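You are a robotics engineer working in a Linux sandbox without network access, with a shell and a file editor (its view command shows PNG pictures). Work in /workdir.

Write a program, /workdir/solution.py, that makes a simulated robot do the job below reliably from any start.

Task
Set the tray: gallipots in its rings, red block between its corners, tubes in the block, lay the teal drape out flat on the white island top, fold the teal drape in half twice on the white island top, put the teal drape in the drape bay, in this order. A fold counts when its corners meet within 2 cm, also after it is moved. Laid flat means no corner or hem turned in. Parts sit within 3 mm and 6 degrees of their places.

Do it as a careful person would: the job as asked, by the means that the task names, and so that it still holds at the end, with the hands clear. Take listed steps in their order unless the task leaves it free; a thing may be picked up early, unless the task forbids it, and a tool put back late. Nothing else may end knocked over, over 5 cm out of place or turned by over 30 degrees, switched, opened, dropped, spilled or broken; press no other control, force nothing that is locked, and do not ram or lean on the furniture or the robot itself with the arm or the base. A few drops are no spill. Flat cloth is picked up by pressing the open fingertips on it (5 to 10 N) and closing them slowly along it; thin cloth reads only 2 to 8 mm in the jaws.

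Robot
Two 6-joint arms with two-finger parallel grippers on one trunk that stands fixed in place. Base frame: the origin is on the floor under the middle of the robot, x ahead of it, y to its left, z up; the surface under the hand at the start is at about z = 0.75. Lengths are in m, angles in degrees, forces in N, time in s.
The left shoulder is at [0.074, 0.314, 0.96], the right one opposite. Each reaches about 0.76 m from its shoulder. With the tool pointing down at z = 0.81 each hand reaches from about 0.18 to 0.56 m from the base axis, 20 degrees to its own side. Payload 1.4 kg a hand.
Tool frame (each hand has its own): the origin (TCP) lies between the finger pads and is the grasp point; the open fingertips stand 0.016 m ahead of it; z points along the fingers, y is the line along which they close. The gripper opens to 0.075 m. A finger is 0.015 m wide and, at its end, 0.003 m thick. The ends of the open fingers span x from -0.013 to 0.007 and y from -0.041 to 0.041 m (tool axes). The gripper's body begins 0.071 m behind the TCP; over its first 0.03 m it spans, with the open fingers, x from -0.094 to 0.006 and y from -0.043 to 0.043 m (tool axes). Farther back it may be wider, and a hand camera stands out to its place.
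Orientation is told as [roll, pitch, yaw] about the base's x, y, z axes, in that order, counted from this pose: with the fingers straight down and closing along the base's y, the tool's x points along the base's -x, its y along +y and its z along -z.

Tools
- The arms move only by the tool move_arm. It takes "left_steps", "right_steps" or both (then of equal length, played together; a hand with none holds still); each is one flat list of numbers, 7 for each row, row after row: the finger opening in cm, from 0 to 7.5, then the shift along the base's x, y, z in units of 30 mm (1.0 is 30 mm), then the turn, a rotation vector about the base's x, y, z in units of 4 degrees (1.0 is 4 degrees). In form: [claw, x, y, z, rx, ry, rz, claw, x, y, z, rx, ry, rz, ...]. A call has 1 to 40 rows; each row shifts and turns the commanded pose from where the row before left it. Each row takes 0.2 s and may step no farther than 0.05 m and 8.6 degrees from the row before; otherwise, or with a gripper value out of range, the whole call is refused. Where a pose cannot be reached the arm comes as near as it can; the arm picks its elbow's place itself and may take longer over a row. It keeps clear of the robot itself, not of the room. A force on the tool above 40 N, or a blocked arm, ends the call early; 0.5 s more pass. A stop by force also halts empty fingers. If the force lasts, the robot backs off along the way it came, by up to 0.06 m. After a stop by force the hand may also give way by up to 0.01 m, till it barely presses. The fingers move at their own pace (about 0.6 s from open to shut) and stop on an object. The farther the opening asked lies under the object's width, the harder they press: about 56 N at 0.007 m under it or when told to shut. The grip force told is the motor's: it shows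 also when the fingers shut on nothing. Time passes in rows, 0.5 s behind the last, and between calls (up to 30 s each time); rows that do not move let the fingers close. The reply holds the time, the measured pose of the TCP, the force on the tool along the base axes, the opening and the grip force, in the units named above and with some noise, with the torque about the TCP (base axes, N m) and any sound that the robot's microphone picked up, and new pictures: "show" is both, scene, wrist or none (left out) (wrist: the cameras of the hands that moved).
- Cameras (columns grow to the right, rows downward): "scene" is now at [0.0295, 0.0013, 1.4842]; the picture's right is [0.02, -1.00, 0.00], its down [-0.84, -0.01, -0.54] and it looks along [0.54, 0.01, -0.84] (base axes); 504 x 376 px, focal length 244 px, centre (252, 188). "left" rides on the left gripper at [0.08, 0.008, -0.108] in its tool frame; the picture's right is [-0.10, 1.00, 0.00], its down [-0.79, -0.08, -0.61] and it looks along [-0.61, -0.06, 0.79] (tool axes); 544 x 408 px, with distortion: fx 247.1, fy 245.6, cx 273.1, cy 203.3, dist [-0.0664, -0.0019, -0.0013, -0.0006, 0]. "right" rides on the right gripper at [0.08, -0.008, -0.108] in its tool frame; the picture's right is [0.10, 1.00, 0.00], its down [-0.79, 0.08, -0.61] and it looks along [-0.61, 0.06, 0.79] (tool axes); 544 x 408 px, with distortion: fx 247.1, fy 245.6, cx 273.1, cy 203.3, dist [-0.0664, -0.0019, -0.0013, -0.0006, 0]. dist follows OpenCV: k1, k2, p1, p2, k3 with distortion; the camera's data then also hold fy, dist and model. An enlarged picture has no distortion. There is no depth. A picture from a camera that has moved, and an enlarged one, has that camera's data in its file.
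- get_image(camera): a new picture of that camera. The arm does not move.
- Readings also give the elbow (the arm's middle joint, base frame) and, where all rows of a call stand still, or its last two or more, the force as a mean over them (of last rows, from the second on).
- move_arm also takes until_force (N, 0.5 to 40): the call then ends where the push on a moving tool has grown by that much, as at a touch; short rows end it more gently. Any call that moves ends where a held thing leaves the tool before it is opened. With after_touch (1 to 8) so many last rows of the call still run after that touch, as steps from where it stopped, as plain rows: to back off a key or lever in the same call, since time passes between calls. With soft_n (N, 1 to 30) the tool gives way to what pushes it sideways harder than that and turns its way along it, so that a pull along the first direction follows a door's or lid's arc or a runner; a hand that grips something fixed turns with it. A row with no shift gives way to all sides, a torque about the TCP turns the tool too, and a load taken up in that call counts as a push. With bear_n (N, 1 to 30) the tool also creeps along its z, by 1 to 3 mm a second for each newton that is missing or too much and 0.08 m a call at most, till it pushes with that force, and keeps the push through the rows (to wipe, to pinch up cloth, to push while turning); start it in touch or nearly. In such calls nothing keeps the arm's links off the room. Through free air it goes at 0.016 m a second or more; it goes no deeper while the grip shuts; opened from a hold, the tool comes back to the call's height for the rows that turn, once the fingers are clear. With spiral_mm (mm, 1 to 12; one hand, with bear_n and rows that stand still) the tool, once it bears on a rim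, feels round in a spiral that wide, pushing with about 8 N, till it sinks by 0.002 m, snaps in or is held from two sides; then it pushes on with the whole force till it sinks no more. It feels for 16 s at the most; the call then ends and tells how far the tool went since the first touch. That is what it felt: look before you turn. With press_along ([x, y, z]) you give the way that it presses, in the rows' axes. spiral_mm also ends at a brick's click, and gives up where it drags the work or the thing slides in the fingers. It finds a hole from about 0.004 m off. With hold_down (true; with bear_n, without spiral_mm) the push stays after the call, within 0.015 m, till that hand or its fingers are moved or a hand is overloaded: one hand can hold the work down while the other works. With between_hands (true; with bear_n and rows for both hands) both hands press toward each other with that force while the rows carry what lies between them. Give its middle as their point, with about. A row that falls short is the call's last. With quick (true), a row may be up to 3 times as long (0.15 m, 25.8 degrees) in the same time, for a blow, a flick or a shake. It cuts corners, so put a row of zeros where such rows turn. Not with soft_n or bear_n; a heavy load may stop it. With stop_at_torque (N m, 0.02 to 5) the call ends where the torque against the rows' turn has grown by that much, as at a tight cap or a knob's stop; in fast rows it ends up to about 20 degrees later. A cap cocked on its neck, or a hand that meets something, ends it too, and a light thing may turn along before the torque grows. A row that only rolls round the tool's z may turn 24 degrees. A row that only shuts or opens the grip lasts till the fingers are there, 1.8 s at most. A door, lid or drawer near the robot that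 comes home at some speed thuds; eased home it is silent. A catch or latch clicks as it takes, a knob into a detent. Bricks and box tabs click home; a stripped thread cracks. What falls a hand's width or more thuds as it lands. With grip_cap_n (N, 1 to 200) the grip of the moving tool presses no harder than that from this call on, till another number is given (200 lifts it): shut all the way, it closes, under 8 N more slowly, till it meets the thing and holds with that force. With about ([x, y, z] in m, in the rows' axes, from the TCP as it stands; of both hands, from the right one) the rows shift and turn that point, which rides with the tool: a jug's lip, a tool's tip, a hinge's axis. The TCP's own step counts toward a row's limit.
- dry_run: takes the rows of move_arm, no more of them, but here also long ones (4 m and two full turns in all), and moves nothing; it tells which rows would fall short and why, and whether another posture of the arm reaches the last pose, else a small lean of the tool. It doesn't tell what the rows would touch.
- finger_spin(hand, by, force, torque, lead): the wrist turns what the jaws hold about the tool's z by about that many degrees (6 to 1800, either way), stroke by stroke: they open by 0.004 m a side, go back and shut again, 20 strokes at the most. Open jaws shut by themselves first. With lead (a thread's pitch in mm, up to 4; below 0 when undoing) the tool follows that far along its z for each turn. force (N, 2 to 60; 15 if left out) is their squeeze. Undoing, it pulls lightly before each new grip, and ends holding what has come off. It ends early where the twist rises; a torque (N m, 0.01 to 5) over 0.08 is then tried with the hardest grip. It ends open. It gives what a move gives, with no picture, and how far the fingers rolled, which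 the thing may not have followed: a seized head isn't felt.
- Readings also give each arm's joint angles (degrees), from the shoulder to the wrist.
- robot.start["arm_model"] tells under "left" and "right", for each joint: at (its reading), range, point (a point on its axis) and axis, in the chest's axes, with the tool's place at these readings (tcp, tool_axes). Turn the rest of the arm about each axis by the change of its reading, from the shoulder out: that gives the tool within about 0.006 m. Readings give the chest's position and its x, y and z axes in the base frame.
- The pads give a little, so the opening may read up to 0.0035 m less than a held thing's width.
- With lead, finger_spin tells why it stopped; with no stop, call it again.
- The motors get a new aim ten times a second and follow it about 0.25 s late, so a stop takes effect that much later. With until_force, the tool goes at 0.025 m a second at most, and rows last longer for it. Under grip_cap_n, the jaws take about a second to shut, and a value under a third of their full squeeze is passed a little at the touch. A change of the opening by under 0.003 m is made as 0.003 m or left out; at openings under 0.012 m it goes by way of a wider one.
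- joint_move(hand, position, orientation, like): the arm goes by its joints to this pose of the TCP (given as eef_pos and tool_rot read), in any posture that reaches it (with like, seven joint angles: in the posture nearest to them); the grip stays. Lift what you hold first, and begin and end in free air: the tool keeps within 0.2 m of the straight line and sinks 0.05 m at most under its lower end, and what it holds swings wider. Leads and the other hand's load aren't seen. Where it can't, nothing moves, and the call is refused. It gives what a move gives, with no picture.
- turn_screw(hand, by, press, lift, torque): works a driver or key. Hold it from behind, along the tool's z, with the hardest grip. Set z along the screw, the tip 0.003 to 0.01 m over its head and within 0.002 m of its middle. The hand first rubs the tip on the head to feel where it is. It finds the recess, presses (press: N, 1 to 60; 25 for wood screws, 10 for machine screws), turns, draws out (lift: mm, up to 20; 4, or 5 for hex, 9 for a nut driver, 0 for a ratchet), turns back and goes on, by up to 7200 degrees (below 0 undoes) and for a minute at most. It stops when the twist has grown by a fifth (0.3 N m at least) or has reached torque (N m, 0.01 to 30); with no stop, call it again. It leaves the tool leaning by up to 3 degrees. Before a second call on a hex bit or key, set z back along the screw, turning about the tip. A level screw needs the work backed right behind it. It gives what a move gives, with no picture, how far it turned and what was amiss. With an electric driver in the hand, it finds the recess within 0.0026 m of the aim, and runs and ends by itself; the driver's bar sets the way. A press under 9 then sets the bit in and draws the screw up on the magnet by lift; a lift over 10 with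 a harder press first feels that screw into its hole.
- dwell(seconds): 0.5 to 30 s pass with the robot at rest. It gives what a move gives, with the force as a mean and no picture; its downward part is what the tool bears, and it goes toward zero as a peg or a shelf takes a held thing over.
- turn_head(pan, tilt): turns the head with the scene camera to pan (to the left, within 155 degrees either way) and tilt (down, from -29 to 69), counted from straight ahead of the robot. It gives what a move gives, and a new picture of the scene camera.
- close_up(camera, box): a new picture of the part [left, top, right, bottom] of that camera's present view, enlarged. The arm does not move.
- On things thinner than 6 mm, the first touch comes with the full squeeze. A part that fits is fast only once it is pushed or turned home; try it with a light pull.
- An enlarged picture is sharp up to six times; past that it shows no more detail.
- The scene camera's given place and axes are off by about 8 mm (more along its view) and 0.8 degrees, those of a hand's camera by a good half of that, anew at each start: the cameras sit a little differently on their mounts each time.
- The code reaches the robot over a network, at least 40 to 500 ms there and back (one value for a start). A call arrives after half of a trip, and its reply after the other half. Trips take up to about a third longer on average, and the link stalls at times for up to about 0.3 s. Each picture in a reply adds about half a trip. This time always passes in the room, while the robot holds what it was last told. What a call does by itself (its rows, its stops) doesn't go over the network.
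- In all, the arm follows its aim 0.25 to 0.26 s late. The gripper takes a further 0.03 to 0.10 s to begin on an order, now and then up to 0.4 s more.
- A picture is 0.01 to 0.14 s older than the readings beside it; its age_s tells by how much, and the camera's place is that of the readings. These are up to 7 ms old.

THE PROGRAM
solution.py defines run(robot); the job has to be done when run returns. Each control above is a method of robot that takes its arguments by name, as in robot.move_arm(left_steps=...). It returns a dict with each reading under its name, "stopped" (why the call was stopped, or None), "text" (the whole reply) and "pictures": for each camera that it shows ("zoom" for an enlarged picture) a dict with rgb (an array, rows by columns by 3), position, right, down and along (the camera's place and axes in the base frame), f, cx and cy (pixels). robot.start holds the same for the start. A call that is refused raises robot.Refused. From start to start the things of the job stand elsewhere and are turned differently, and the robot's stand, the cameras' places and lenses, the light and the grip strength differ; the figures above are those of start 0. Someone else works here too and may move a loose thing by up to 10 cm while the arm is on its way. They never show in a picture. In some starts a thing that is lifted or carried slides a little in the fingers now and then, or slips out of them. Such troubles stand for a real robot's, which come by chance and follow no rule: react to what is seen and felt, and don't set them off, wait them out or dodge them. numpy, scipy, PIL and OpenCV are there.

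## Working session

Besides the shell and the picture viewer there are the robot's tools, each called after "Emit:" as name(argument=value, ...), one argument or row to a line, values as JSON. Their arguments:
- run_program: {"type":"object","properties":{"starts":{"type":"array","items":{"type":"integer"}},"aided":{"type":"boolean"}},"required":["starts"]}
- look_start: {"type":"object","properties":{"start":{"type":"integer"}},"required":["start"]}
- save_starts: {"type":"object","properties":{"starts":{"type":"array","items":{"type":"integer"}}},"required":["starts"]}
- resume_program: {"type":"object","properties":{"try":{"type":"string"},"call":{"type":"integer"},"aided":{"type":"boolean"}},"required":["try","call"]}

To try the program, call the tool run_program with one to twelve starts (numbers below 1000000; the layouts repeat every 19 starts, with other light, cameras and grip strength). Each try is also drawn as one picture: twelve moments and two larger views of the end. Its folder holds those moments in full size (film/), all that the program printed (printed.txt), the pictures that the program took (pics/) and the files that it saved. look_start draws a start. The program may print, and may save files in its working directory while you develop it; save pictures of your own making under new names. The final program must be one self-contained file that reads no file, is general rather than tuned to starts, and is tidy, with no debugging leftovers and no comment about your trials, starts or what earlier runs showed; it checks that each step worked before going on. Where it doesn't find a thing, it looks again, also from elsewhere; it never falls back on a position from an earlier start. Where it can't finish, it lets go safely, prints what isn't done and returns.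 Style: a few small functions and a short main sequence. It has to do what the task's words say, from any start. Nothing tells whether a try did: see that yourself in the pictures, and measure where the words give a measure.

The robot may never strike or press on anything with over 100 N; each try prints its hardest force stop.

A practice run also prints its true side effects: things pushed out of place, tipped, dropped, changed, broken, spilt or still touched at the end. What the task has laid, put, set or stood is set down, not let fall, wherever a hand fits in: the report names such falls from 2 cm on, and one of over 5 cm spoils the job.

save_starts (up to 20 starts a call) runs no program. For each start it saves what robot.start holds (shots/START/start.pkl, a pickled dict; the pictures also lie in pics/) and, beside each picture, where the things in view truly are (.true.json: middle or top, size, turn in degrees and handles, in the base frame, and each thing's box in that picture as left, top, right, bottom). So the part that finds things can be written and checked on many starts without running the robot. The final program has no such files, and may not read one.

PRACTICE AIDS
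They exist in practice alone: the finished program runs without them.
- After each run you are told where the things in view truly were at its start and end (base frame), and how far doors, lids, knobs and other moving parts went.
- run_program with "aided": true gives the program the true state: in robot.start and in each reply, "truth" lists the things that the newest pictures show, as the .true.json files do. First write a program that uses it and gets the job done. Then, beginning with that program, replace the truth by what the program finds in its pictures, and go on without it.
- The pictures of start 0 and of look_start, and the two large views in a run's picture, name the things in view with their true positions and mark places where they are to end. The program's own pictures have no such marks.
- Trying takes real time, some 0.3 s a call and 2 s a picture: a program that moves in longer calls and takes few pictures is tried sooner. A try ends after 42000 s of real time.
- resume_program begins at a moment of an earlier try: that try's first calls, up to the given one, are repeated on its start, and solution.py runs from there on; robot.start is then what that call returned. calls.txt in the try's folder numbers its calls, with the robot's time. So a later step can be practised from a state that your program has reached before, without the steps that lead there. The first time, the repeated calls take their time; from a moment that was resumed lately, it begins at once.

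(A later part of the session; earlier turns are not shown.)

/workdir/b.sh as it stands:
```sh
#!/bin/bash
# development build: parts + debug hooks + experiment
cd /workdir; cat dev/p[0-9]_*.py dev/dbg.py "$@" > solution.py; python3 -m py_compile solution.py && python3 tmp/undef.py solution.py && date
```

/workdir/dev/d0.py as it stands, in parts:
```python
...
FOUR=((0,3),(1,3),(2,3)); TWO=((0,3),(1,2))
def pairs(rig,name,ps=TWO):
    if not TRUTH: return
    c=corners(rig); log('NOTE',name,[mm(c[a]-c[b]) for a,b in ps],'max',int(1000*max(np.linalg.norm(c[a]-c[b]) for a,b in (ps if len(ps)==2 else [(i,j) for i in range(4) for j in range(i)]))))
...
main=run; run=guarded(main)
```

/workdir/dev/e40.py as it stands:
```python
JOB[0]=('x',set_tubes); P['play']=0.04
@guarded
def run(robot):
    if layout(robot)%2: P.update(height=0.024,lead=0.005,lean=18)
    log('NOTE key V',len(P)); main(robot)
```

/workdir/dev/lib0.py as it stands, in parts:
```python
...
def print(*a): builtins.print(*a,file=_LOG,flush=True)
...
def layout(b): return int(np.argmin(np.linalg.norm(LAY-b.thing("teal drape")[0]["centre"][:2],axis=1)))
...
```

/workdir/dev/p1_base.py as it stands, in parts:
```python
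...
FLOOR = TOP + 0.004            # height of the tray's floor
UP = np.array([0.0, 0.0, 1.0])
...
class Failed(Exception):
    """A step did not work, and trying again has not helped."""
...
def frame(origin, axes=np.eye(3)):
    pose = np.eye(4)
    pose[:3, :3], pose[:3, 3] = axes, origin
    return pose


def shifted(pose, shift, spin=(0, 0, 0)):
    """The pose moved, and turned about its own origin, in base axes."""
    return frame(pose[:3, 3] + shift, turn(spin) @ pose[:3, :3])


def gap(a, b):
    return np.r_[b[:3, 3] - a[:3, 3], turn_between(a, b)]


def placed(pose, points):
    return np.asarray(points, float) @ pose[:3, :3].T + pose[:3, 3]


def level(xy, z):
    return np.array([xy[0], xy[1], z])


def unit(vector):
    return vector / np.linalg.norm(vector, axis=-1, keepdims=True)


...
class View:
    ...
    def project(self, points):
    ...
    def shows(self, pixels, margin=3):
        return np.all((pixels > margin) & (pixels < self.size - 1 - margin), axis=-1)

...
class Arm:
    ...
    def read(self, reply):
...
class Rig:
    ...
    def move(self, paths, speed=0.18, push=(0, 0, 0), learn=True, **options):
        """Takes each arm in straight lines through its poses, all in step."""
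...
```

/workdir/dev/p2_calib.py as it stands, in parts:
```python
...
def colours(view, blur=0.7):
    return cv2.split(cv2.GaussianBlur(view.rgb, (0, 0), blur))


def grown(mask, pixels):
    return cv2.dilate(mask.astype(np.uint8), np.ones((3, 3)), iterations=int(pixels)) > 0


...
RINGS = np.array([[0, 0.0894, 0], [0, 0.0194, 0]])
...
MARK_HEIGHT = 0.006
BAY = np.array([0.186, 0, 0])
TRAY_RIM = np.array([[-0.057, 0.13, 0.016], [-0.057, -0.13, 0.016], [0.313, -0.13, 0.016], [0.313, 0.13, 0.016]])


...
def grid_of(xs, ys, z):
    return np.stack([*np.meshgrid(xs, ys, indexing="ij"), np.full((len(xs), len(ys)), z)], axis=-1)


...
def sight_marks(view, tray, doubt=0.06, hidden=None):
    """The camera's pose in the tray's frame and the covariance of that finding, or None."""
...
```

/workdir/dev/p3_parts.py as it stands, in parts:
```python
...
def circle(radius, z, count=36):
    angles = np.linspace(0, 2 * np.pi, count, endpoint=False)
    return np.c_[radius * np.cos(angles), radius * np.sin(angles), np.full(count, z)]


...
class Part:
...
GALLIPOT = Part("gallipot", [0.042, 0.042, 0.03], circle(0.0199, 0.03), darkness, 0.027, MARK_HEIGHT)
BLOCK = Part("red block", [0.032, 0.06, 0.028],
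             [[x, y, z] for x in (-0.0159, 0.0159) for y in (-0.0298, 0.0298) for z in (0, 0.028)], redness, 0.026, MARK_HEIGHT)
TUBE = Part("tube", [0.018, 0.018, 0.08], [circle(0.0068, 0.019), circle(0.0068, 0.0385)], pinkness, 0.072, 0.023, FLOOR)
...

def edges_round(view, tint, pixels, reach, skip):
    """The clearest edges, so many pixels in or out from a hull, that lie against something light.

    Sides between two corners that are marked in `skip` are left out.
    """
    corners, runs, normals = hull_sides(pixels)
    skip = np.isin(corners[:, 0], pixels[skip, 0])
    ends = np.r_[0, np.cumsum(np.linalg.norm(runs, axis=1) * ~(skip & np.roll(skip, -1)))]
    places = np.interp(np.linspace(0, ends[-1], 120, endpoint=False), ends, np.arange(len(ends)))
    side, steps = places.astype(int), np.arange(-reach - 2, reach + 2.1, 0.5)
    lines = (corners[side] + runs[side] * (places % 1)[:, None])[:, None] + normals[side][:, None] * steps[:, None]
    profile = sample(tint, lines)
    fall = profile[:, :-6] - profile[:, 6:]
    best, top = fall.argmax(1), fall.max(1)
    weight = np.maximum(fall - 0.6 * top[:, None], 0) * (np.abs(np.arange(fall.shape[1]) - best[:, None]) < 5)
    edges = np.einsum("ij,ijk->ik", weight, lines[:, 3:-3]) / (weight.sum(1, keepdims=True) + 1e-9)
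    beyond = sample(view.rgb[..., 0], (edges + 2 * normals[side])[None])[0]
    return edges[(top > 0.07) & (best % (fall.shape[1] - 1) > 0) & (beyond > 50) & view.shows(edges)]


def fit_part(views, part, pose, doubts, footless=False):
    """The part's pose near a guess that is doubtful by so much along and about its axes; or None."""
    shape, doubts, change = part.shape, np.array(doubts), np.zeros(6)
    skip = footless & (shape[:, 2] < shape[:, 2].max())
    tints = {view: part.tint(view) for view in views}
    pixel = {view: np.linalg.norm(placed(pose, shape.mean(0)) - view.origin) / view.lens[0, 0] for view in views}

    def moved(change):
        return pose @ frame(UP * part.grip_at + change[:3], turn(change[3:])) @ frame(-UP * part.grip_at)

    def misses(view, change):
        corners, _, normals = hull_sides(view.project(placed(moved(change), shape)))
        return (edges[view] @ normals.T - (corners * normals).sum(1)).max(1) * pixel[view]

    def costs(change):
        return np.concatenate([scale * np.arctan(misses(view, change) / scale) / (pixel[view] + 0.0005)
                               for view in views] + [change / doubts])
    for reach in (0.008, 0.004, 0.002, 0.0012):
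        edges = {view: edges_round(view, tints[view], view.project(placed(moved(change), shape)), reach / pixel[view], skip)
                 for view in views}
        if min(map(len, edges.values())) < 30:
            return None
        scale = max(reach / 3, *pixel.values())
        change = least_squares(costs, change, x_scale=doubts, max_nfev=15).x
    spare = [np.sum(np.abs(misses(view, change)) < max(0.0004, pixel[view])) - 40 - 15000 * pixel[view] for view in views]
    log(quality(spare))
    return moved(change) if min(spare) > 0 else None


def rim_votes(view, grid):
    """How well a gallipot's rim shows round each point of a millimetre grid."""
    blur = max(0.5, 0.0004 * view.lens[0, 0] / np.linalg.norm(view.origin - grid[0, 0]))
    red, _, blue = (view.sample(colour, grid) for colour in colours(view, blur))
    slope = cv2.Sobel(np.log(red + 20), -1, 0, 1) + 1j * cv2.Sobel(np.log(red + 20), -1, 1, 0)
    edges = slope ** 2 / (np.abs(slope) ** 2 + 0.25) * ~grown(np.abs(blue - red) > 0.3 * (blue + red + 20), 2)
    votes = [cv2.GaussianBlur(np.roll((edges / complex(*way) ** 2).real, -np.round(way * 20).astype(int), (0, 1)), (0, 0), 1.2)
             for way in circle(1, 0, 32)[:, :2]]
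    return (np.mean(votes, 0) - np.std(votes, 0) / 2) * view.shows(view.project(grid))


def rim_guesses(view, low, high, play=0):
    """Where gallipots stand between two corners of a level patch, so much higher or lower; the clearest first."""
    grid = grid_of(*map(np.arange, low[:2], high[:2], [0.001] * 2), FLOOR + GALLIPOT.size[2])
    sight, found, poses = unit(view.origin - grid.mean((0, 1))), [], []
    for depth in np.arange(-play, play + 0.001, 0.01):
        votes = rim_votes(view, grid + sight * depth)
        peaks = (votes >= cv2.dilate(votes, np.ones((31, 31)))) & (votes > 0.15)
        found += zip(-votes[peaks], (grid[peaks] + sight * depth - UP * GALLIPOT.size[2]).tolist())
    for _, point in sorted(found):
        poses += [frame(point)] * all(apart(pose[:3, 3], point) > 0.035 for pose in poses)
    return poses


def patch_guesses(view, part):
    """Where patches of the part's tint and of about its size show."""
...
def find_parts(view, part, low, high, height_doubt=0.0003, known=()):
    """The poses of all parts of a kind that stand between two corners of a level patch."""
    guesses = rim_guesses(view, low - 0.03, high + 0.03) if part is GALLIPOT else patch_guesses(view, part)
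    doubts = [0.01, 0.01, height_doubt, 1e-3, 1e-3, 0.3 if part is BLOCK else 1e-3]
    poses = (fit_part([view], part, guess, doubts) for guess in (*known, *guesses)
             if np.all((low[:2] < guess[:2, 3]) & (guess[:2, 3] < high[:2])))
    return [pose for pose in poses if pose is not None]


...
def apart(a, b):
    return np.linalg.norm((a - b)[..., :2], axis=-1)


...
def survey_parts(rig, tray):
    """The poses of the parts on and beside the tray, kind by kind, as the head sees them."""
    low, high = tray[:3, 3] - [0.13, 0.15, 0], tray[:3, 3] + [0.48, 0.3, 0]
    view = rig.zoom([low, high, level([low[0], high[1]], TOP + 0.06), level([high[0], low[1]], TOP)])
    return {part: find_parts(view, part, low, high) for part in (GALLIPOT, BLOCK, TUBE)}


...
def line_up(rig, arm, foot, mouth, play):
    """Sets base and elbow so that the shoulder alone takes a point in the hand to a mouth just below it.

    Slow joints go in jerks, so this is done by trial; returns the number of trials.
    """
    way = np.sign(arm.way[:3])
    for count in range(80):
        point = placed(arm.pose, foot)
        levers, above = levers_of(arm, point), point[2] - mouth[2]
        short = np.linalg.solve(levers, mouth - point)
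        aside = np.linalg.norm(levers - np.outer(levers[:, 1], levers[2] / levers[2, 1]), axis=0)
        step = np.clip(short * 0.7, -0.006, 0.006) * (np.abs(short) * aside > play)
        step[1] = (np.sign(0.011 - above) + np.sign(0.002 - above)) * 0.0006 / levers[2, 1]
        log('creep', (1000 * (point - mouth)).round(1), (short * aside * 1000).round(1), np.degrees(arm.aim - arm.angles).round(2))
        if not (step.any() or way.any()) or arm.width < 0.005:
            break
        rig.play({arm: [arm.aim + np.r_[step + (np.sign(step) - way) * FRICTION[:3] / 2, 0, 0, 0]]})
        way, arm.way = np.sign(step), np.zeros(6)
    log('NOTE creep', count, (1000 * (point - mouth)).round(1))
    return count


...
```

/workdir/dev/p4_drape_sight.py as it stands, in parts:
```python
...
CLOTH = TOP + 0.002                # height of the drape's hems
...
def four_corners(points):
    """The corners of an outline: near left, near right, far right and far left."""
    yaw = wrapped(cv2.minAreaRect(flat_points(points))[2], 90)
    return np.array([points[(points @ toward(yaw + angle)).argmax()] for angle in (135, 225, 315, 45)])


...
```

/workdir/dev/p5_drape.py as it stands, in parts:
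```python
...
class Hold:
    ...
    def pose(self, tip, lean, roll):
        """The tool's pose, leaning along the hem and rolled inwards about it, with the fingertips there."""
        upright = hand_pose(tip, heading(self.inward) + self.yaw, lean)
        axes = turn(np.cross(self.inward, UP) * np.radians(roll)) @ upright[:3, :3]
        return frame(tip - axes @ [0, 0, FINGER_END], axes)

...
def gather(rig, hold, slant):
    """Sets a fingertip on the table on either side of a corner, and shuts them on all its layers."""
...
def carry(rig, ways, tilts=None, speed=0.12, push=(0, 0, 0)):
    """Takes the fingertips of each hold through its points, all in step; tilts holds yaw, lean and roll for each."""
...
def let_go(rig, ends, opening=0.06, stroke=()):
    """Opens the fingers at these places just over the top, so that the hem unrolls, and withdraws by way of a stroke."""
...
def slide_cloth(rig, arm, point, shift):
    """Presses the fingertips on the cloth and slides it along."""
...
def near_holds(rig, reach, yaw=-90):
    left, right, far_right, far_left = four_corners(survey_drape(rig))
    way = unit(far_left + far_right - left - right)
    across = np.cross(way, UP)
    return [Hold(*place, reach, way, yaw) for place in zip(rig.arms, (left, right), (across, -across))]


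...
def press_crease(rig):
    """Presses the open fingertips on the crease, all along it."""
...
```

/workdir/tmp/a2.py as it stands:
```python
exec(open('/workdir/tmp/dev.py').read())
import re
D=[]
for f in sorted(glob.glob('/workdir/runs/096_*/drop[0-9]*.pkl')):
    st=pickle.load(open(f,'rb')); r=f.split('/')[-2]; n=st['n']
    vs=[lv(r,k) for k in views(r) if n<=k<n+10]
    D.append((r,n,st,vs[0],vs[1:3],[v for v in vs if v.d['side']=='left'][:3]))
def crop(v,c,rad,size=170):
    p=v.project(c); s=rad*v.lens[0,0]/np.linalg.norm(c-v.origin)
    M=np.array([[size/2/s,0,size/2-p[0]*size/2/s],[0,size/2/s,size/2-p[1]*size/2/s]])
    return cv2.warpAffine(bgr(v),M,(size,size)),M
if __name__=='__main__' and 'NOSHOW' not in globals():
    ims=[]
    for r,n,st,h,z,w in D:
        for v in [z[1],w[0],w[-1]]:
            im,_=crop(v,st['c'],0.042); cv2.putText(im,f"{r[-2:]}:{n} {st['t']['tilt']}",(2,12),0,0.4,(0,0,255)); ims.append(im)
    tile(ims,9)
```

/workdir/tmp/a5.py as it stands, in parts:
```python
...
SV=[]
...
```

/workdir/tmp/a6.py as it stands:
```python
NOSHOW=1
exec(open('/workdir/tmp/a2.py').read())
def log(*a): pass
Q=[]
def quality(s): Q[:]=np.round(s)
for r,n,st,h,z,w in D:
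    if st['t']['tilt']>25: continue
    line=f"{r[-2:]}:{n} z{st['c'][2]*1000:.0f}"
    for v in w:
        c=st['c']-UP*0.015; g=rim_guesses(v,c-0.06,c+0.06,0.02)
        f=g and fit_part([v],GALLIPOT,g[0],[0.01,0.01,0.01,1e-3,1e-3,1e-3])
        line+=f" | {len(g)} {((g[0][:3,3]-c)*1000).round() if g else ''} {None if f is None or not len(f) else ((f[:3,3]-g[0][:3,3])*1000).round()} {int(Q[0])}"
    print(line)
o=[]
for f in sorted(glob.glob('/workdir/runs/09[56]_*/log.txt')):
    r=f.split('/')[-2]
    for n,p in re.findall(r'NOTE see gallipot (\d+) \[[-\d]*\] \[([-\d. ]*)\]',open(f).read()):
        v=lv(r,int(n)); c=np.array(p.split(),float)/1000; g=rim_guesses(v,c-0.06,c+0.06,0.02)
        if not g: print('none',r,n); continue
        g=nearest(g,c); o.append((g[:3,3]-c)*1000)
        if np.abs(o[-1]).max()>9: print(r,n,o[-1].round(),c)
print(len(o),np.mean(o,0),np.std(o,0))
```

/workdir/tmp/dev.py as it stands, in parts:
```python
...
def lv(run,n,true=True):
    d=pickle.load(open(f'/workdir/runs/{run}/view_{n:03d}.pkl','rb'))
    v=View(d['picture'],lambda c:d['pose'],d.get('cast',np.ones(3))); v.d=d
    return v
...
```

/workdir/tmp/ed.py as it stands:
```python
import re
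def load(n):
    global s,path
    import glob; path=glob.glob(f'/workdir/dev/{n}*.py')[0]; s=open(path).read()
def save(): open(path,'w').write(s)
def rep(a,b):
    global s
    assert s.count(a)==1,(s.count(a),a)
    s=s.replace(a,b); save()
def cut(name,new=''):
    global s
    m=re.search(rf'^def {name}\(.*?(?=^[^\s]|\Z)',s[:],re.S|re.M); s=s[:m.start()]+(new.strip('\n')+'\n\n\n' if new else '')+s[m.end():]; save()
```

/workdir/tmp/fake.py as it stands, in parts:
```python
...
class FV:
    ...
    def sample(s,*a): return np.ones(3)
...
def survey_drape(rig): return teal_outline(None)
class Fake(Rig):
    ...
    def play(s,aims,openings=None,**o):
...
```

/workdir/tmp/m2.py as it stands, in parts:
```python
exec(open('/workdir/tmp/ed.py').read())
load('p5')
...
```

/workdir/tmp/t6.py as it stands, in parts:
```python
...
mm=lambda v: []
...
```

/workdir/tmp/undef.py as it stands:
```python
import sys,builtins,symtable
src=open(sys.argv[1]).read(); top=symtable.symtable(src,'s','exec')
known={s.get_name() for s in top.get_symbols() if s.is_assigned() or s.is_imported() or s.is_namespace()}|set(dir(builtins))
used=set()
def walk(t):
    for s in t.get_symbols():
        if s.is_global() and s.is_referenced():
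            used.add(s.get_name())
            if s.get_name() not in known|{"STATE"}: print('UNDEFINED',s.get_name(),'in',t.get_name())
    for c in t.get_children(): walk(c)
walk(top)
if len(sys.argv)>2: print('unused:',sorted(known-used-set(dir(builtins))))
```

View /workdir/tmp/m.png

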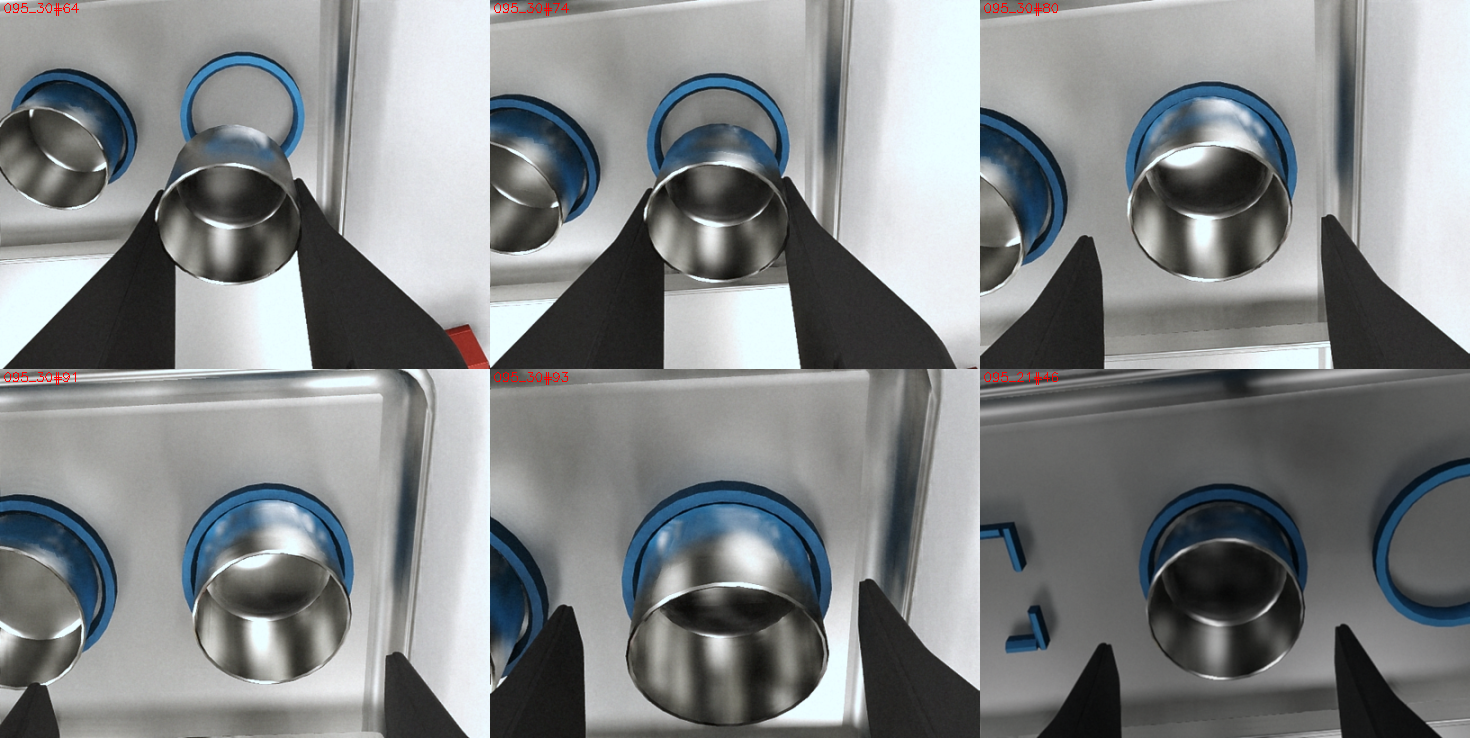

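```bash
cd /workdir && python3 - <<'EOF'
exec(open('tmp/ed.py').read())
load('p3')
rep('''def edges_round(view, tint, pixels, reach, skip):
    """The clearest edges, so many pixels in or out from a hull, that lie against something light.
''','''def edges_round(view, tint, pixels, reach, skip, thin):
    """The clearest edges or thin lines, so many pixels in or out from a hull, that lie against something light.
''')
rep('''    profile = sample(tint, lines)
''','''    profile = sample(tint, lines)
    if thin:
        profile = -np.cumsum(np.abs(profile - cv2.blur(profile, (7, 1))), axis=1)
''')
rep('''        edges = {view: edges_round(view, tints[view], view.project(placed(moved(change), shape)), reach / pixel[view], skip)
                 for view in views}''','''        edges = {view: edges_round(view, tints[view], view.project(placed(moved(change), shape)), reach / pixel[view], skip,
                                   V('thin', part is GALLIPOT)) for view in views}''')
EOF
cat > tmp/a8.py <<'EOF'
exec(open('/workdir/tmp/dev.py').read())
import re,os
def log(*a): pass
Q=[]
def quality(s): Q[:]=np.round(s)
P={}
def V(n,d): return P.get(n,d)
C=[]
RUN=sys.argv[1]
for f in sorted(glob.glob(f'/workdir/runs/{RUN}_*/log.txt')):
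    r=f.split('/')[-2]; T=open(f).read().split('DUMP part1')[0]
    ds=[p for p in glob.glob(f'/workdir/runs/{r}/*.pkl') if 'view_' not in p]
    if not ds: continue
    tray=pickle.load(open(ds[0],'rb'))['tray']
    for n in map(int,re.findall(r'NOTE place (\d+)',T)):
        v,w=lv(r,n),lv(r,n+1); m=sight_marks(w,tray,0.02)
        if not m: continue
        seen=w.pose@np.linalg.inv(m[0]); TR=v.d['truth']; O=level(np.array(TR['transfer tray'][0]['centre'])+[-0.1277,-0.0012,0],FLOOR)
        t=min(TR['steel gallipot'],key=lambda t:np.linalg.norm(placed(seen,t['centre']-O)-v.d['tool'][:3,3]))
        if t['tilt']<20: C.append((r,n,v,seen@frame(t['centre']-O-UP*0.015),t['tilt'],v.d['width']<0.046))
print(len(C))
for thin,rad in ((False,0.0199),(True,0.0199),(True,0.0202)):
    P['thin']=thin; GALLIPOT.shape=circle(rad,0.03); rng=np.random.default_rng(0); H=[];S=[];fails=0;TL=[]
    for r,n,v,true,tilt,held in C:
        if held:
            f=fit_part([v],GALLIPOT,shifted(true,rng.normal(0,1,3)*[0.002,0.001,0.002]),[0.004,0.002,0.004,0.02,0.05,0.02])
            if f is None: fails+=1; continue
            H.append([*((placed(f,UP*0.015)-placed(true,UP*0.015))*1000),Q[0]])
        else:
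            f=fit_part([v],GALLIPOT,shifted(true,rng.normal(0,1,3)*[0.002,0.002,0]-UP*0.003*(tilt>4)),[0.004,0.004,0.0002,0.1,0.1,0.1],True)
            if f is None: fails+=1; continue
            a=np.degrees(np.linalg.norm(gap(true,f)[3:5]))
            if tilt<3: S.append([*((placed(f,UP*0.03)-placed(true,UP*0.03))*1000),a,Q[0]])
            else: TL.append((tilt,round(float(a),1)))
    print(thin,rad,'fails',fails,'\n held',len(H),np.mean(H,0).round(2),np.std(H,0).round(2),np.abs(H).max(0).round(1),np.min(H,0)[-1],'\n sat',len(S),np.mean(S,0).round(2),np.std(S,0).round(2),np.abs(S).max(0).round(1),np.min(S,0)[-1],TL)
EOF
time python3 tmp/a8.py 095
```

```text
67
False 0.0199 fails 1 
 held 45 [ 0.28  0.26  0.12 32.82] [ 0.81  0.38  0.79 10.62] [ 2.9  1.   2.3 55. ] 1.0 
 sat 13 [ 0.07  0.1   0.04  2.05 49.77] [0.29 0.22 0.03 0.74 5.42] [ 0.6  0.5  0.1  3.3 61. ] 43.0 [(10, 5.5), (3, 1.6), (10, 7.9), (10, 7.4), (10, 7.5), (10, 5.8), (3, 2.3), (11, 6.1)]
True 0.0199 fails 0 
 held 46 [-1.02  0.32  1.42 21.85] [1.17 0.38 1.13 7.76] [ 3.6  1.1  3.6 33. ] 0.0 
 sat 13 [ 0.06  0.11  0.02  2.71 27.15] [0.4  0.22 0.03 0.74 6.83] [ 0.8  0.7  0.1  4.  39. ] 12.0 [(10, 6.2), (3, 1.8), (10, 6.7), (10, 7.0), (10, 6.2), (10, 6.1), (3, 2.1), (11, 6.5)]
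True 0.0202 fails 0 
 held 46 [-0.38  0.23  0.45 21.87] [1.23 0.36 1.18 7.49] [ 3.6  1.   3.9 34. ] 1.0 
 sat 13 [ 0.23  0.24  0.01  1.59 32.  ] [0.37 0.32 0.03 0.48 6.56] [ 0.9  0.8  0.1  2.3 44. ] 21.0 [(10, 8.0), (3, 2.9), (10, 7.8), (10, 8.2), (10, 7.7), (10, 7.5), (3, 3.7), (11, 7.9)]
real	0m22.751s
user	0m22.714s
sys	0m0.206s
```

```bash
cd /workdir && python3 - <<'EOF'
exec(open('tmp/ed.py').read())
load('p3')
rep('''        profile = -np.cumsum(np.abs(profile - cv2.blur(profile, (7, 1))), axis=1)
''','''        profile = thin(profile)
''')
s=open('tmp/a8.py').read()
s=s.replace("for thin,rad in ((False,0.0199),(True,0.0199),(True,0.0202)):","""fa=lambda p:-np.cumsum(np.abs(np.gradient(p,axis=1)),axis=1)
fb=lambda p:-np.cumsum(cv2.blur(p,(15,1))-p,axis=1)/2
fc=lambda p:-np.cumsum(cv2.morphologyEx(p,cv2.MORPH_BLACKHAT,np.ones((1,13))),axis=1)/3
fd=lambda p:cv2.blur(p,(1,3))-cv2.blur(p,(17,3))*0.9
for thin,rad in ((fa,0.0202),(fb,0.0201),(fc,0.0201),(fd,0.0199)):""").replace("print(thin,rad","print(rad")
open('tmp/a8.py','w').write(s)
EOF
time python3 tmp/a8.py 095
```

```text
67
0.0202 fails 1 
 held 45 [ 0.5   0.37 -0.49 25.27] [1.03 0.36 1.07 6.97] [ 3.3  1.   3.1 36. ] 4.0 
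 sat 13 [ 0.27  0.21 -0.    1.6  40.85] [0.29 0.23 0.03 0.55 5.83] [ 0.8  0.6  0.1  2.4 53. ] 30.0 [(10, 7.9), (3, 3.0), (10, 8.6), (10, 9.2), (10, 7.7), (10, 8.4), (3, 4.3), (11, 8.7)]
0.0201 fails 2 
 held 44 [-0.67  0.59  1.39 24.41] [1.2  0.43 1.41 9.81] [ 3.7  1.5  3.9 42. ] 1.0 
 sat 13 [-0.11  0.15  0.03  2.65 33.54] [0.25 0.27 0.03 0.99 6.61] [ 0.5  0.6  0.1  4.7 43. ] 22.0 [(10, 6.3), (3, 1.6), (10, 5.5), (10, 5.5), (10, 7.3), (10, 6.5), (3, 1.9), (11, 8.2)]
0.0201 fails 20 
 held 29 [-0.42  0.32  0.62 11.9 ] [0.83 0.43 0.9  6.98] [ 3.   1.4  3.  25. ] 1.0 
 sat 13 [-0.22  0.3   0.02  2.69 17.85] [0.27 0.25 0.02 0.31 6.04] [ 0.7  0.7  0.1  3.2 33. ] 9.0 [(10, 7.1), (10, 7.0), (10, 6.2), (3, 1.8), (11, 7.8)]
0.0199 fails 0 
 held 46 [ 0.09  0.24  0.33 36.3 ] [0.72 0.35 0.72 6.89] [ 2.1  0.9  2.4 56. ] 24.0 
 sat 13 [ 0.02  0.07  0.05  1.98 50.31] [0.3  0.22 0.03 0.7  6.13] [ 0.5  0.5  0.1  3.1 60. ] 38.0 [(10, 5.1), (3, 1.6), (10, 7.9), (10, 7.3), (10, 5.7), (10, 6.3), (3, 2.1), (11, 9.7)]
real	0m25.065s
user	0m25.104s
sys	0m0.156s
```

```bash
cd /workdir && python3 - <<'EOF'
exec(open('tmp/ed.py').read())
load('p3')
rep('''    if thin:
        profile = thin(profile)
''','''    if thin:
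        profile = cv2.blur(profile, (1, 3)) - 0.9 * cv2.blur(profile, (17, 3))
''')
rep("V('thin', part is GALLIPOT)","part is GALLIPOT")
EOF
python3 tmp/a6.py | cut -c1-150 | head -10
```

```text
21:45 z769 | 1 [-1.  5.  0.] [-1. -0.  1.] 59 | 1 [-2.  2.  0.] [ 0.  0. -1.] 37 | 1 [1. 6. 0.] [-3. -0.  2.] 53
23:35 z775 | 1 [ 1.  0. -6.] [-3.  0.  7.] 35 | 1 [ -3.   1. -24.] [  0.  -5. -13.] 4 | 1 [-0.  1.  1.] [-2.  1.  2.] 49
26:37 z775 | 1 [-1.  3.  3.] [ 0. -1. -2.] 51 | 1 [  2. -10. -15.] [-2. 10. 15.] 21 | 3 [3. 3. 1.] [-3.  0.  2.] 49
26:61 z765 | 1 [1. 3. 4.] [-0.  0. -0.] 44 | 1 [2. 2. 4.] [-2.  1.  4.] 31 | 1 [0. 5. 4.] [-3. -1.  3.] 51
28:36 z765 | 1 [ 2.  3. -5.] [-3.  1.  5.] 27 | 1 [-2.  5.  4.] [-0. -1. -2.] 38 | 2 [-5.  6.  4.] [ 4. -1. -3.] 55
30:35 z775 | 1 [ 1.  0. -6.] [-3.  0.  6.] 48 | 1 [-2. -2.  3.] [ 0. -1. -4.] 36 | 1 [1. 1. 1.] [-3.  0.  2.] 48
33:59 z765 | 1 [-5.  6.  4.] [ 1. -0. -2.] 31 | 1 [-4.  5.  4.] [ 0. -2. -4.] 38 | 1 [-6.  7.  4.] [ 1. -0. -0.] 45
35:36 z775 | 1 [ 3. -1. -6.] [-2.  1.  6.] 47 | 1 [ 0. -5. -6.] [-1.  3.  7.] 8 | 1 [1. 1. 1.] [-1.  0.  0.] 48
36:36 z773 | 1 [ 1.  4. -4.] [  3.   1. -10.] 17 | 1 [-3.  3.  5.] None -2 | 2 [ 26.  -2. -17.] None -4
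36:59 z765 | 1 [-5.  3.  4.] [ 1.  0. -3.] 30 | 1 [-5.  2.  4.] [ 1.  0. -2.] 31 | 1 [-5.  5.  4.] [ 0. -0.  0.] 57
```

```bash
cd /workdir && python3 - <<'EOF'
import re,glob,numpy as np
for f in sorted(glob.glob('runs/095_*/log.txt')):
    A=np.array([l.split('[')[-1].strip(']\n').split() for l in open(f) if l.startswith('creep')],float)
    print(f[-10:-8],len(A),A.min(0)[:3],A.max(0)[:3])
EOF
sed -n 195,260p dev/p2_calib.py
```

```text
20 43 [-0.18 -0.35 -0.73] [0.52 0.53 0.56]
21 25 [-0.31  0.23 -0.47] [0.37 0.87 0.76]
23 147 [-1.15 -0.05 -0.68] [0.54 2.82 4.88]
25 47 [-0.59  0.01 -0.89] [0.62 0.72 0.69]
26 522 [-0.65 -2.15 -1.51] [1.19 8.34 4.44]
29 48 [-0.33  0.02 -0.97] [0.5  0.85 0.56]
30 18 [-0.25  0.25 -0.85] [0.2  0.87 0.6 ]
32 67 [-0.42 -0.   -0.95] [0.39 0.89 0.91]
33 45 [-0.38  0.07 -0.87] [0.29 0.87 0.78]
34 46 [-0.45  0.11 -0.96] [0.46 1.35 0.56]
35 70 [-0.44 -0.19 -1.23] [0.45 0.89 0.85]
36 24 [-0.09 -0.08 -0.6 ] [0.19 0.55 0.64]


def rest_pose(arm):
    side = np.sign(arm.points[0, 1])
    return hand_pose([0.17, side * 0.53, 0.94], side * 50)


def viewing_pose(point, yaw, lean, distance):
    """A hand pose from which the camera sees the point above the fingertips."""
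    pose = hand_pose(point, yaw, lean)
    eye, sight = np.array([0.08, 0, -0.108]), unit(np.array([-0.22, 0, 0.97]))
    return shifted(pose, -pose[:3, :3] @ (eye + sight * distance))


def head_views(rig):
    """Whole pictures from the head, first towards the middle of the work and then round about."""
    for pan, tilt in ((-6, 58), (-30, 55), (20, 55), (0, 45)):
        rig.scene = rig.view(rig.call("turn_head", pan=pan, tilt=tilt)["pictures"]["scene"])
        yield rig.scene


def get_bearings(rig):
    """Finds the tray, and learns from its marks how the cameras and the hands really stand."""
    rig.travel({arm: rest_pose(arm) for arm in rig.arms})
    place = next((place for place in map(search_tray, head_views(rig)) if place is not None), None)
    if place is None:
        raise Failed("the tray's marks were not found")
    tray, sightings, fingertips = tray_frame(place), [], []
    view = rig.zoom(placed(tray, [[-0.04, 0.14, 0], [0.04, -0.14, 0]]))
    seen = sight_marks(view, tray, 0.015)
    if not seen:
        raise Failed("the tray's marks were not made out")
    sightings.append((None, view, *seen))
    for arm in rig.arms:
        wanted, middle = len(sightings) + 4, arm.bearing(tray[:3, 3]) * 0.7
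        for yaw, lean, distance in ((-40, 10, 0.24), (0, 0, 0.18), (40, 15, 0.22), (0, 28, 0.2),
                                    (-20, 20, 0.26), (20, 10, 0.26)):
            poses = (viewing_pose(placed(tray, [0, -0.002 * more, 0]), middle + yaw, lean + more, distance)
                     for more in range(0, 36, 4))
            pose = next((pose for pose in poses if arm.reaches(pose)), None)
            if pose is None:
                continue
            rig.travel({arm: pose})
            view = rig.look(arm)
            seen, tips = sight_marks(view, tray), sight_fingertips(view, arm)
            if seen:
                sightings.append((arm, view, *seen))
            if tips is not None:
                fingertips.append((arm, np.linalg.inv(arm.told) @ view.told, tips))
            if len(sightings) == wanted:
                break
        if len(sightings) < wanted - 2:
            raise Failed(f"the {arm.side} hand's camera did not find the tray's marks")
        rig.travel({arm: rest_pose(arm)})
    return calibrate(rig, place, sightings, fingertips)
```

```bash
cd /workdir && python3 - <<'EOF'
exec(open('tmp/ed.py').read())
load('p3')
cut('rim_votes','''
def rim_votes(view, grid):
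    """How well a gallipot's rim, with something dark inside, shows round each point of a millimetre grid."""
    blur = max(0.5, 0.0004 * view.lens[0, 0] / np.linalg.norm(view.origin - grid[0, 0]))
    red, _, blue = (view.sample(colour, grid) for colour in colours(view, blur))
    shade, votes, dark = np.log(red + 20), [], []
    slope = cv2.Sobel(shade, -1, 0, 1) + 1j * cv2.Sobel(shade, -1, 1, 0)
    edges = slope ** 2 / (np.abs(slope) ** 2 + 0.25) * ~grown(np.abs(blue - red) > 0.3 * (blue + red + 20), 2)
    for way in circle(1, 0, 32)[:, :2]:
        inner, rim, outer = (-np.round(way * radius).astype(int) for radius in (16, 20, 25))
        votes.append(cv2.GaussianBlur(np.roll((edges / complex(*way) ** 2).real, rim, (0, 1)), (0, 0), 1.2))
        dark.append(np.clip((np.roll(shade, outer, (0, 1)) - np.roll(shade, inner, (0, 1))) / 0.3, -1, 1))
    return (np.mean(votes, 0) - np.std(votes, 0) / 2 + np.mean(dark, 0) / 15) * view.shows(view.project(grid))
''')
cut('rim_guesses','''
def rim_guesses(view, low, high, depths=(0,)):
    """Where gallipots stand between two corners of a level patch, or so much nearer; the clearest first."""
    grid = grid_of(*map(np.arange, low[:2], high[:2], [0.001] * 2), FLOOR + GALLIPOT.size[2])
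    sight, found, poses = unit(view.origin - grid.mean((0, 1))), [], []
    for depth in depths:
        votes = rim_votes(view, grid + sight * depth)
        peaks = (votes >= cv2.dilate(votes, np.ones((31, 31)))) & (votes > 0.15)
        found += zip(-votes[peaks], (grid[peaks] + sight * depth - UP * GALLIPOT.size[2]).tolist())
    for _, point in sorted(found):
        poses += [frame(point)] * all(apart(pose[:3, 3], point) > 0.035 for pose in poses)
    return poses
''')
rep('''rim_guesses(view, low - 0.03, high + 0.03) if part is GALLIPOT else patch_guesses(view, part)
    doubts = [0.01, 0.01, height_doubt, 1e-3, 1e-3, 0.3 if part is BLOCK else 1e-3]''','''rim_guesses(view, low - 0.03, high + 0.03, (-0.01, 0, 0.01)) if part is GALLIPOT else patch_guesses(view, part)
    tilt = 0.04 if part is GALLIPOT else 1e-3
    doubts = [0.01, 0.01, height_doubt, tilt, tilt, 0.3 if part is BLOCK else 1e-3]''')
rep('''    return {part: find_parts(view, part, low, high) for part in (GALLIPOT, BLOCK, TUBE)}''','''    return {GALLIPOT: rim_guesses(view, low, high)[:len(RINGS)]} | {part: find_parts(view, part, low, high) for part in (BLOCK, TUBE)}''')
rep('''        rig.play({arm: [arm.aim + np.r_[step +''','''        if np.abs(arm.aim - arm.angles)[:3].max() > 0.033:
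            rig.move({arm: [shifted(arm.pose, UP * 0.012)]}, speed=0.05, learn=False)
            break
        rig.play({arm: [arm.aim + np.r_[step +''')
rep("Slow joints go in jerks, so this is done by trial; returns the number of trials.","Slow joints go in jerks, so this is done by trial; returns the number of trials. A blocked hand backs off.")
load('p5')
cut('stow','''
def centre_packet(rig, tray):
    """Slides the packet to the middle of the bay unless it lies clear of the rim."""
    for slide in (True, True, False):
        points = placed(np.linalg.inv(tray), survey_drape(rig)) - BAY
        log('NOTE key bay', mm(points.min(0)[:2]), mm(points.max(0)[:2])); pairs(None, 'key b', FOUR)
        if np.abs(points[:, :2]).max() < BAY_HALF + 0.006 * (not slide):
            return
        if slide:
            off = level((points.min(0) + points.max(0)) / 2, 0)
            slide_cloth(rig, rig.left, placed(tray, BAY + off), -off)
            rest(rig, [rig.left])
    raise Failed("the drape does not lie within its bay")


def stow(rig, tray):
    """Slides the packet beside the bay, and draws it over the rim by the corner where its creases meet."""
    if V('press', True):
        press_crease(rig)
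    corners = four_corners(survey_drape(rig))
    log(pairs(None, 'key p', FOUR))
    slide_cloth(rig, rig.right, corners.mean(0), level(placed(tray, BAY + [-0.01, -0.2, 0]), CLOTH) - corners[0])
    rest(rig, [rig.right])
    hold = near_holds(rig, V('stow_reach', 0.018), -45)[0]
    log(pairs(None, 'key s', FOUR))
    gather(rig, hold, 42)
    log(pairs(rig, 'key h', FOUR))
    path = placed(tray, BAY + [[0.035, -0.19, 0.04], [0.07, -0.125, 0.05], [0.045, -0.02, 0.04], [0.005, 0.062, 0.03],
                               [-0.06, 0.096, 0.014]])
    carry(rig, {hold: path}, [(yaw, 24, 0) for yaw in (-58, -78, -74, -65, -54)], 0.08)
    log(pairs(rig, 'key c', FOUR))
    let_go(rig, {hold: path[-1]})
    centre_packet(rig, tray)
''')
s=s.rstrip('\n')+'\n'; save()
load('p2')
rep("BAY = np.array([0.186, 0, 0])\n","BAY = np.array([0.186, 0, 0])\nBAY_HALF = 0.12\n")
EOF
cat > tmp/a9.py <<'EOF'
NOSHOW=1
exec(open('/workdir/tmp/a5.py').read())
good=[];bad=[]
for r,n,v,tray in SV:
        T=v.d['truth']; off=tray[:3,3]-level(np.array(T['transfer tray'][0]['centre'])+[-0.1277,-0.0012,0],FLOOR)
        low,high=tray[:3,3]-[0.13,0.15,0],tray[:3,3]+[0.48,0.3,0]; grid=grid_of(*map(np.arange,low[:2],high[:2],[0.001]*2),FLOOR+0.03); s=rim_votes(v,grid)
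        rest=np.ones(s.shape,bool)
        for t in T['steel gallipot']:
            d=apart(grid,np.array(t['centre'])+off); rest&=d>0.035
            if t['tilt']<25 and (d<0.012).any(): good.append((round(float(s[d<0.012].max()),2),r[1:3]+r[-2:],n,t['tilt']))
        bad.append((round(float(s[rest].max()),2),r[1:3]+r[-2:],n))
print('median',np.median([g[0] for g in good]),'\n low',sorted(good)[:8],'\n false',sorted(bad)[::-1][:6])
import json
L=[]
for f in glob.glob('/workdir/shots/*/**/*scene*.true.json',recursive=True):
    T=json.load(open(f)); T=T if isinstance(T,list) else T.get('things',T)
    tr=[t for t in T if t['name']=='transfer tray'][0]['centre']
    L+=[np.array(t['centre'])-tr+[0.1277,0,0] for t in T if t['name']=='steel gallipot']
print(np.min(L,0),np.max(L,0))
EOF
python3 tmp/a9.py; printf "JOB[0]=('x',set_tubes); P['play']=0.04\n" > dev/e40.py; cat > dev/e41.py <<'EOF'
P['play']=0.04
@guarded
def run(robot):
    if layout(robot)%2: P.update(stow_reach=0.014)
    log('NOTE key V',len(P)); main(robot)
EOF
python3 tmp/t6.py stow 2>&1 | tail -12
```

```text
median 0.32 
 low [(0.18, '9626', 61, 0), (0.2, '9533', 151, 10), (0.2, '9535', 94, 0), (0.2, '9536', 103, 0), (0.2, '9626', 37, 0), (0.21, '9530', 125, 10), (0.21, '9530', 127, 10), (0.21, '9533', 91, 10)] 
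 false [(0.15, '9630', 59), (0.14, '9623', 59), (0.12, '9626', 61), (0.12, '9530', 85), (0.12, '9530', 54), (0.11, '9636', 59)]
[-0.0583  0.17    0.005 ] [0.0947 0.226  0.005 ]

 036_start14 (0.428, 0.08)
Traceback (most recent call last):
  File "/workdir/tmp/t6.py", line 25, in <module>
    rig,tray=fake(run,xy); CL[0]=c; attempt(name,f,rig,tray)
                                    ~~~~~~~^^^^^^^^^^^^^^^^^
  File "/workdir/tmp/t6.py", line 13, in attempt
    try: f(*a); print('  ',name,'ok %.1fs'%(time.time()-t))
         ~^^^^
  File "sol", line 1790, in stow
NameError: name 'FOUR' is not defined. Did you mean: 'FLOOR'?
```

```bash
cd /workdir && sed -i 's/(votes > 0.15)/(votes > 0.13)/' dev/p3_parts.py && sed -i '1a FOUR=0' tmp/t6.py && python3 tmp/t6.py stow 2>&1 | tail -22 | cut -c1-150; ./b.sh dev/d0.py dev/e41.py
```

```text
 036_start14 (0.428, 0.08)
l 36 [array([ 0.24, -0.33, -0.91])]   stow FAILED the drape is out of the left arm's reach ['stow', 'centre_packet', 'slide_cloth', 'touch_cloth', 'ea

 036_start5 (0.478, 0.13)
l 36 [array([ 0.24, -0.33, -0.91])]   stow FAILED the drape is out of the left arm's reach ['stow', 'centre_packet', 'slide_cloth', 'touch_cloth', 'ea

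 036_start17 (0.428, 0.23)
l 36 [array([ 0.24, -0.33, -0.91])]   stow FAILED the drape does not lie within its bay ['stow', 'centre_packet']

 036_start5 (0.478, 0.23)
l 36 [array([ 0.24, -0.33, -0.91])]   left J3 31 travel<touch_cloth<slide_cloth<centre_packet
   left J3 34 press<feel_top<touch_cloth<slide_cloth
   left J3 35 press<feel_top<touch_cloth<slide_cloth<centre_packet
   left J3 31 travel<touch_cloth<slide_cloth<centre_packet
   left J3 34 press<feel_top<touch_cloth<slide_cloth
   left J3 35 press<feel_top<touch_cloth<slide_cloth<centre_packet
   stow FAILED the drape does not lie within its bay ['stow', 'centre_packet']
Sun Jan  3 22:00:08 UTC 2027
```

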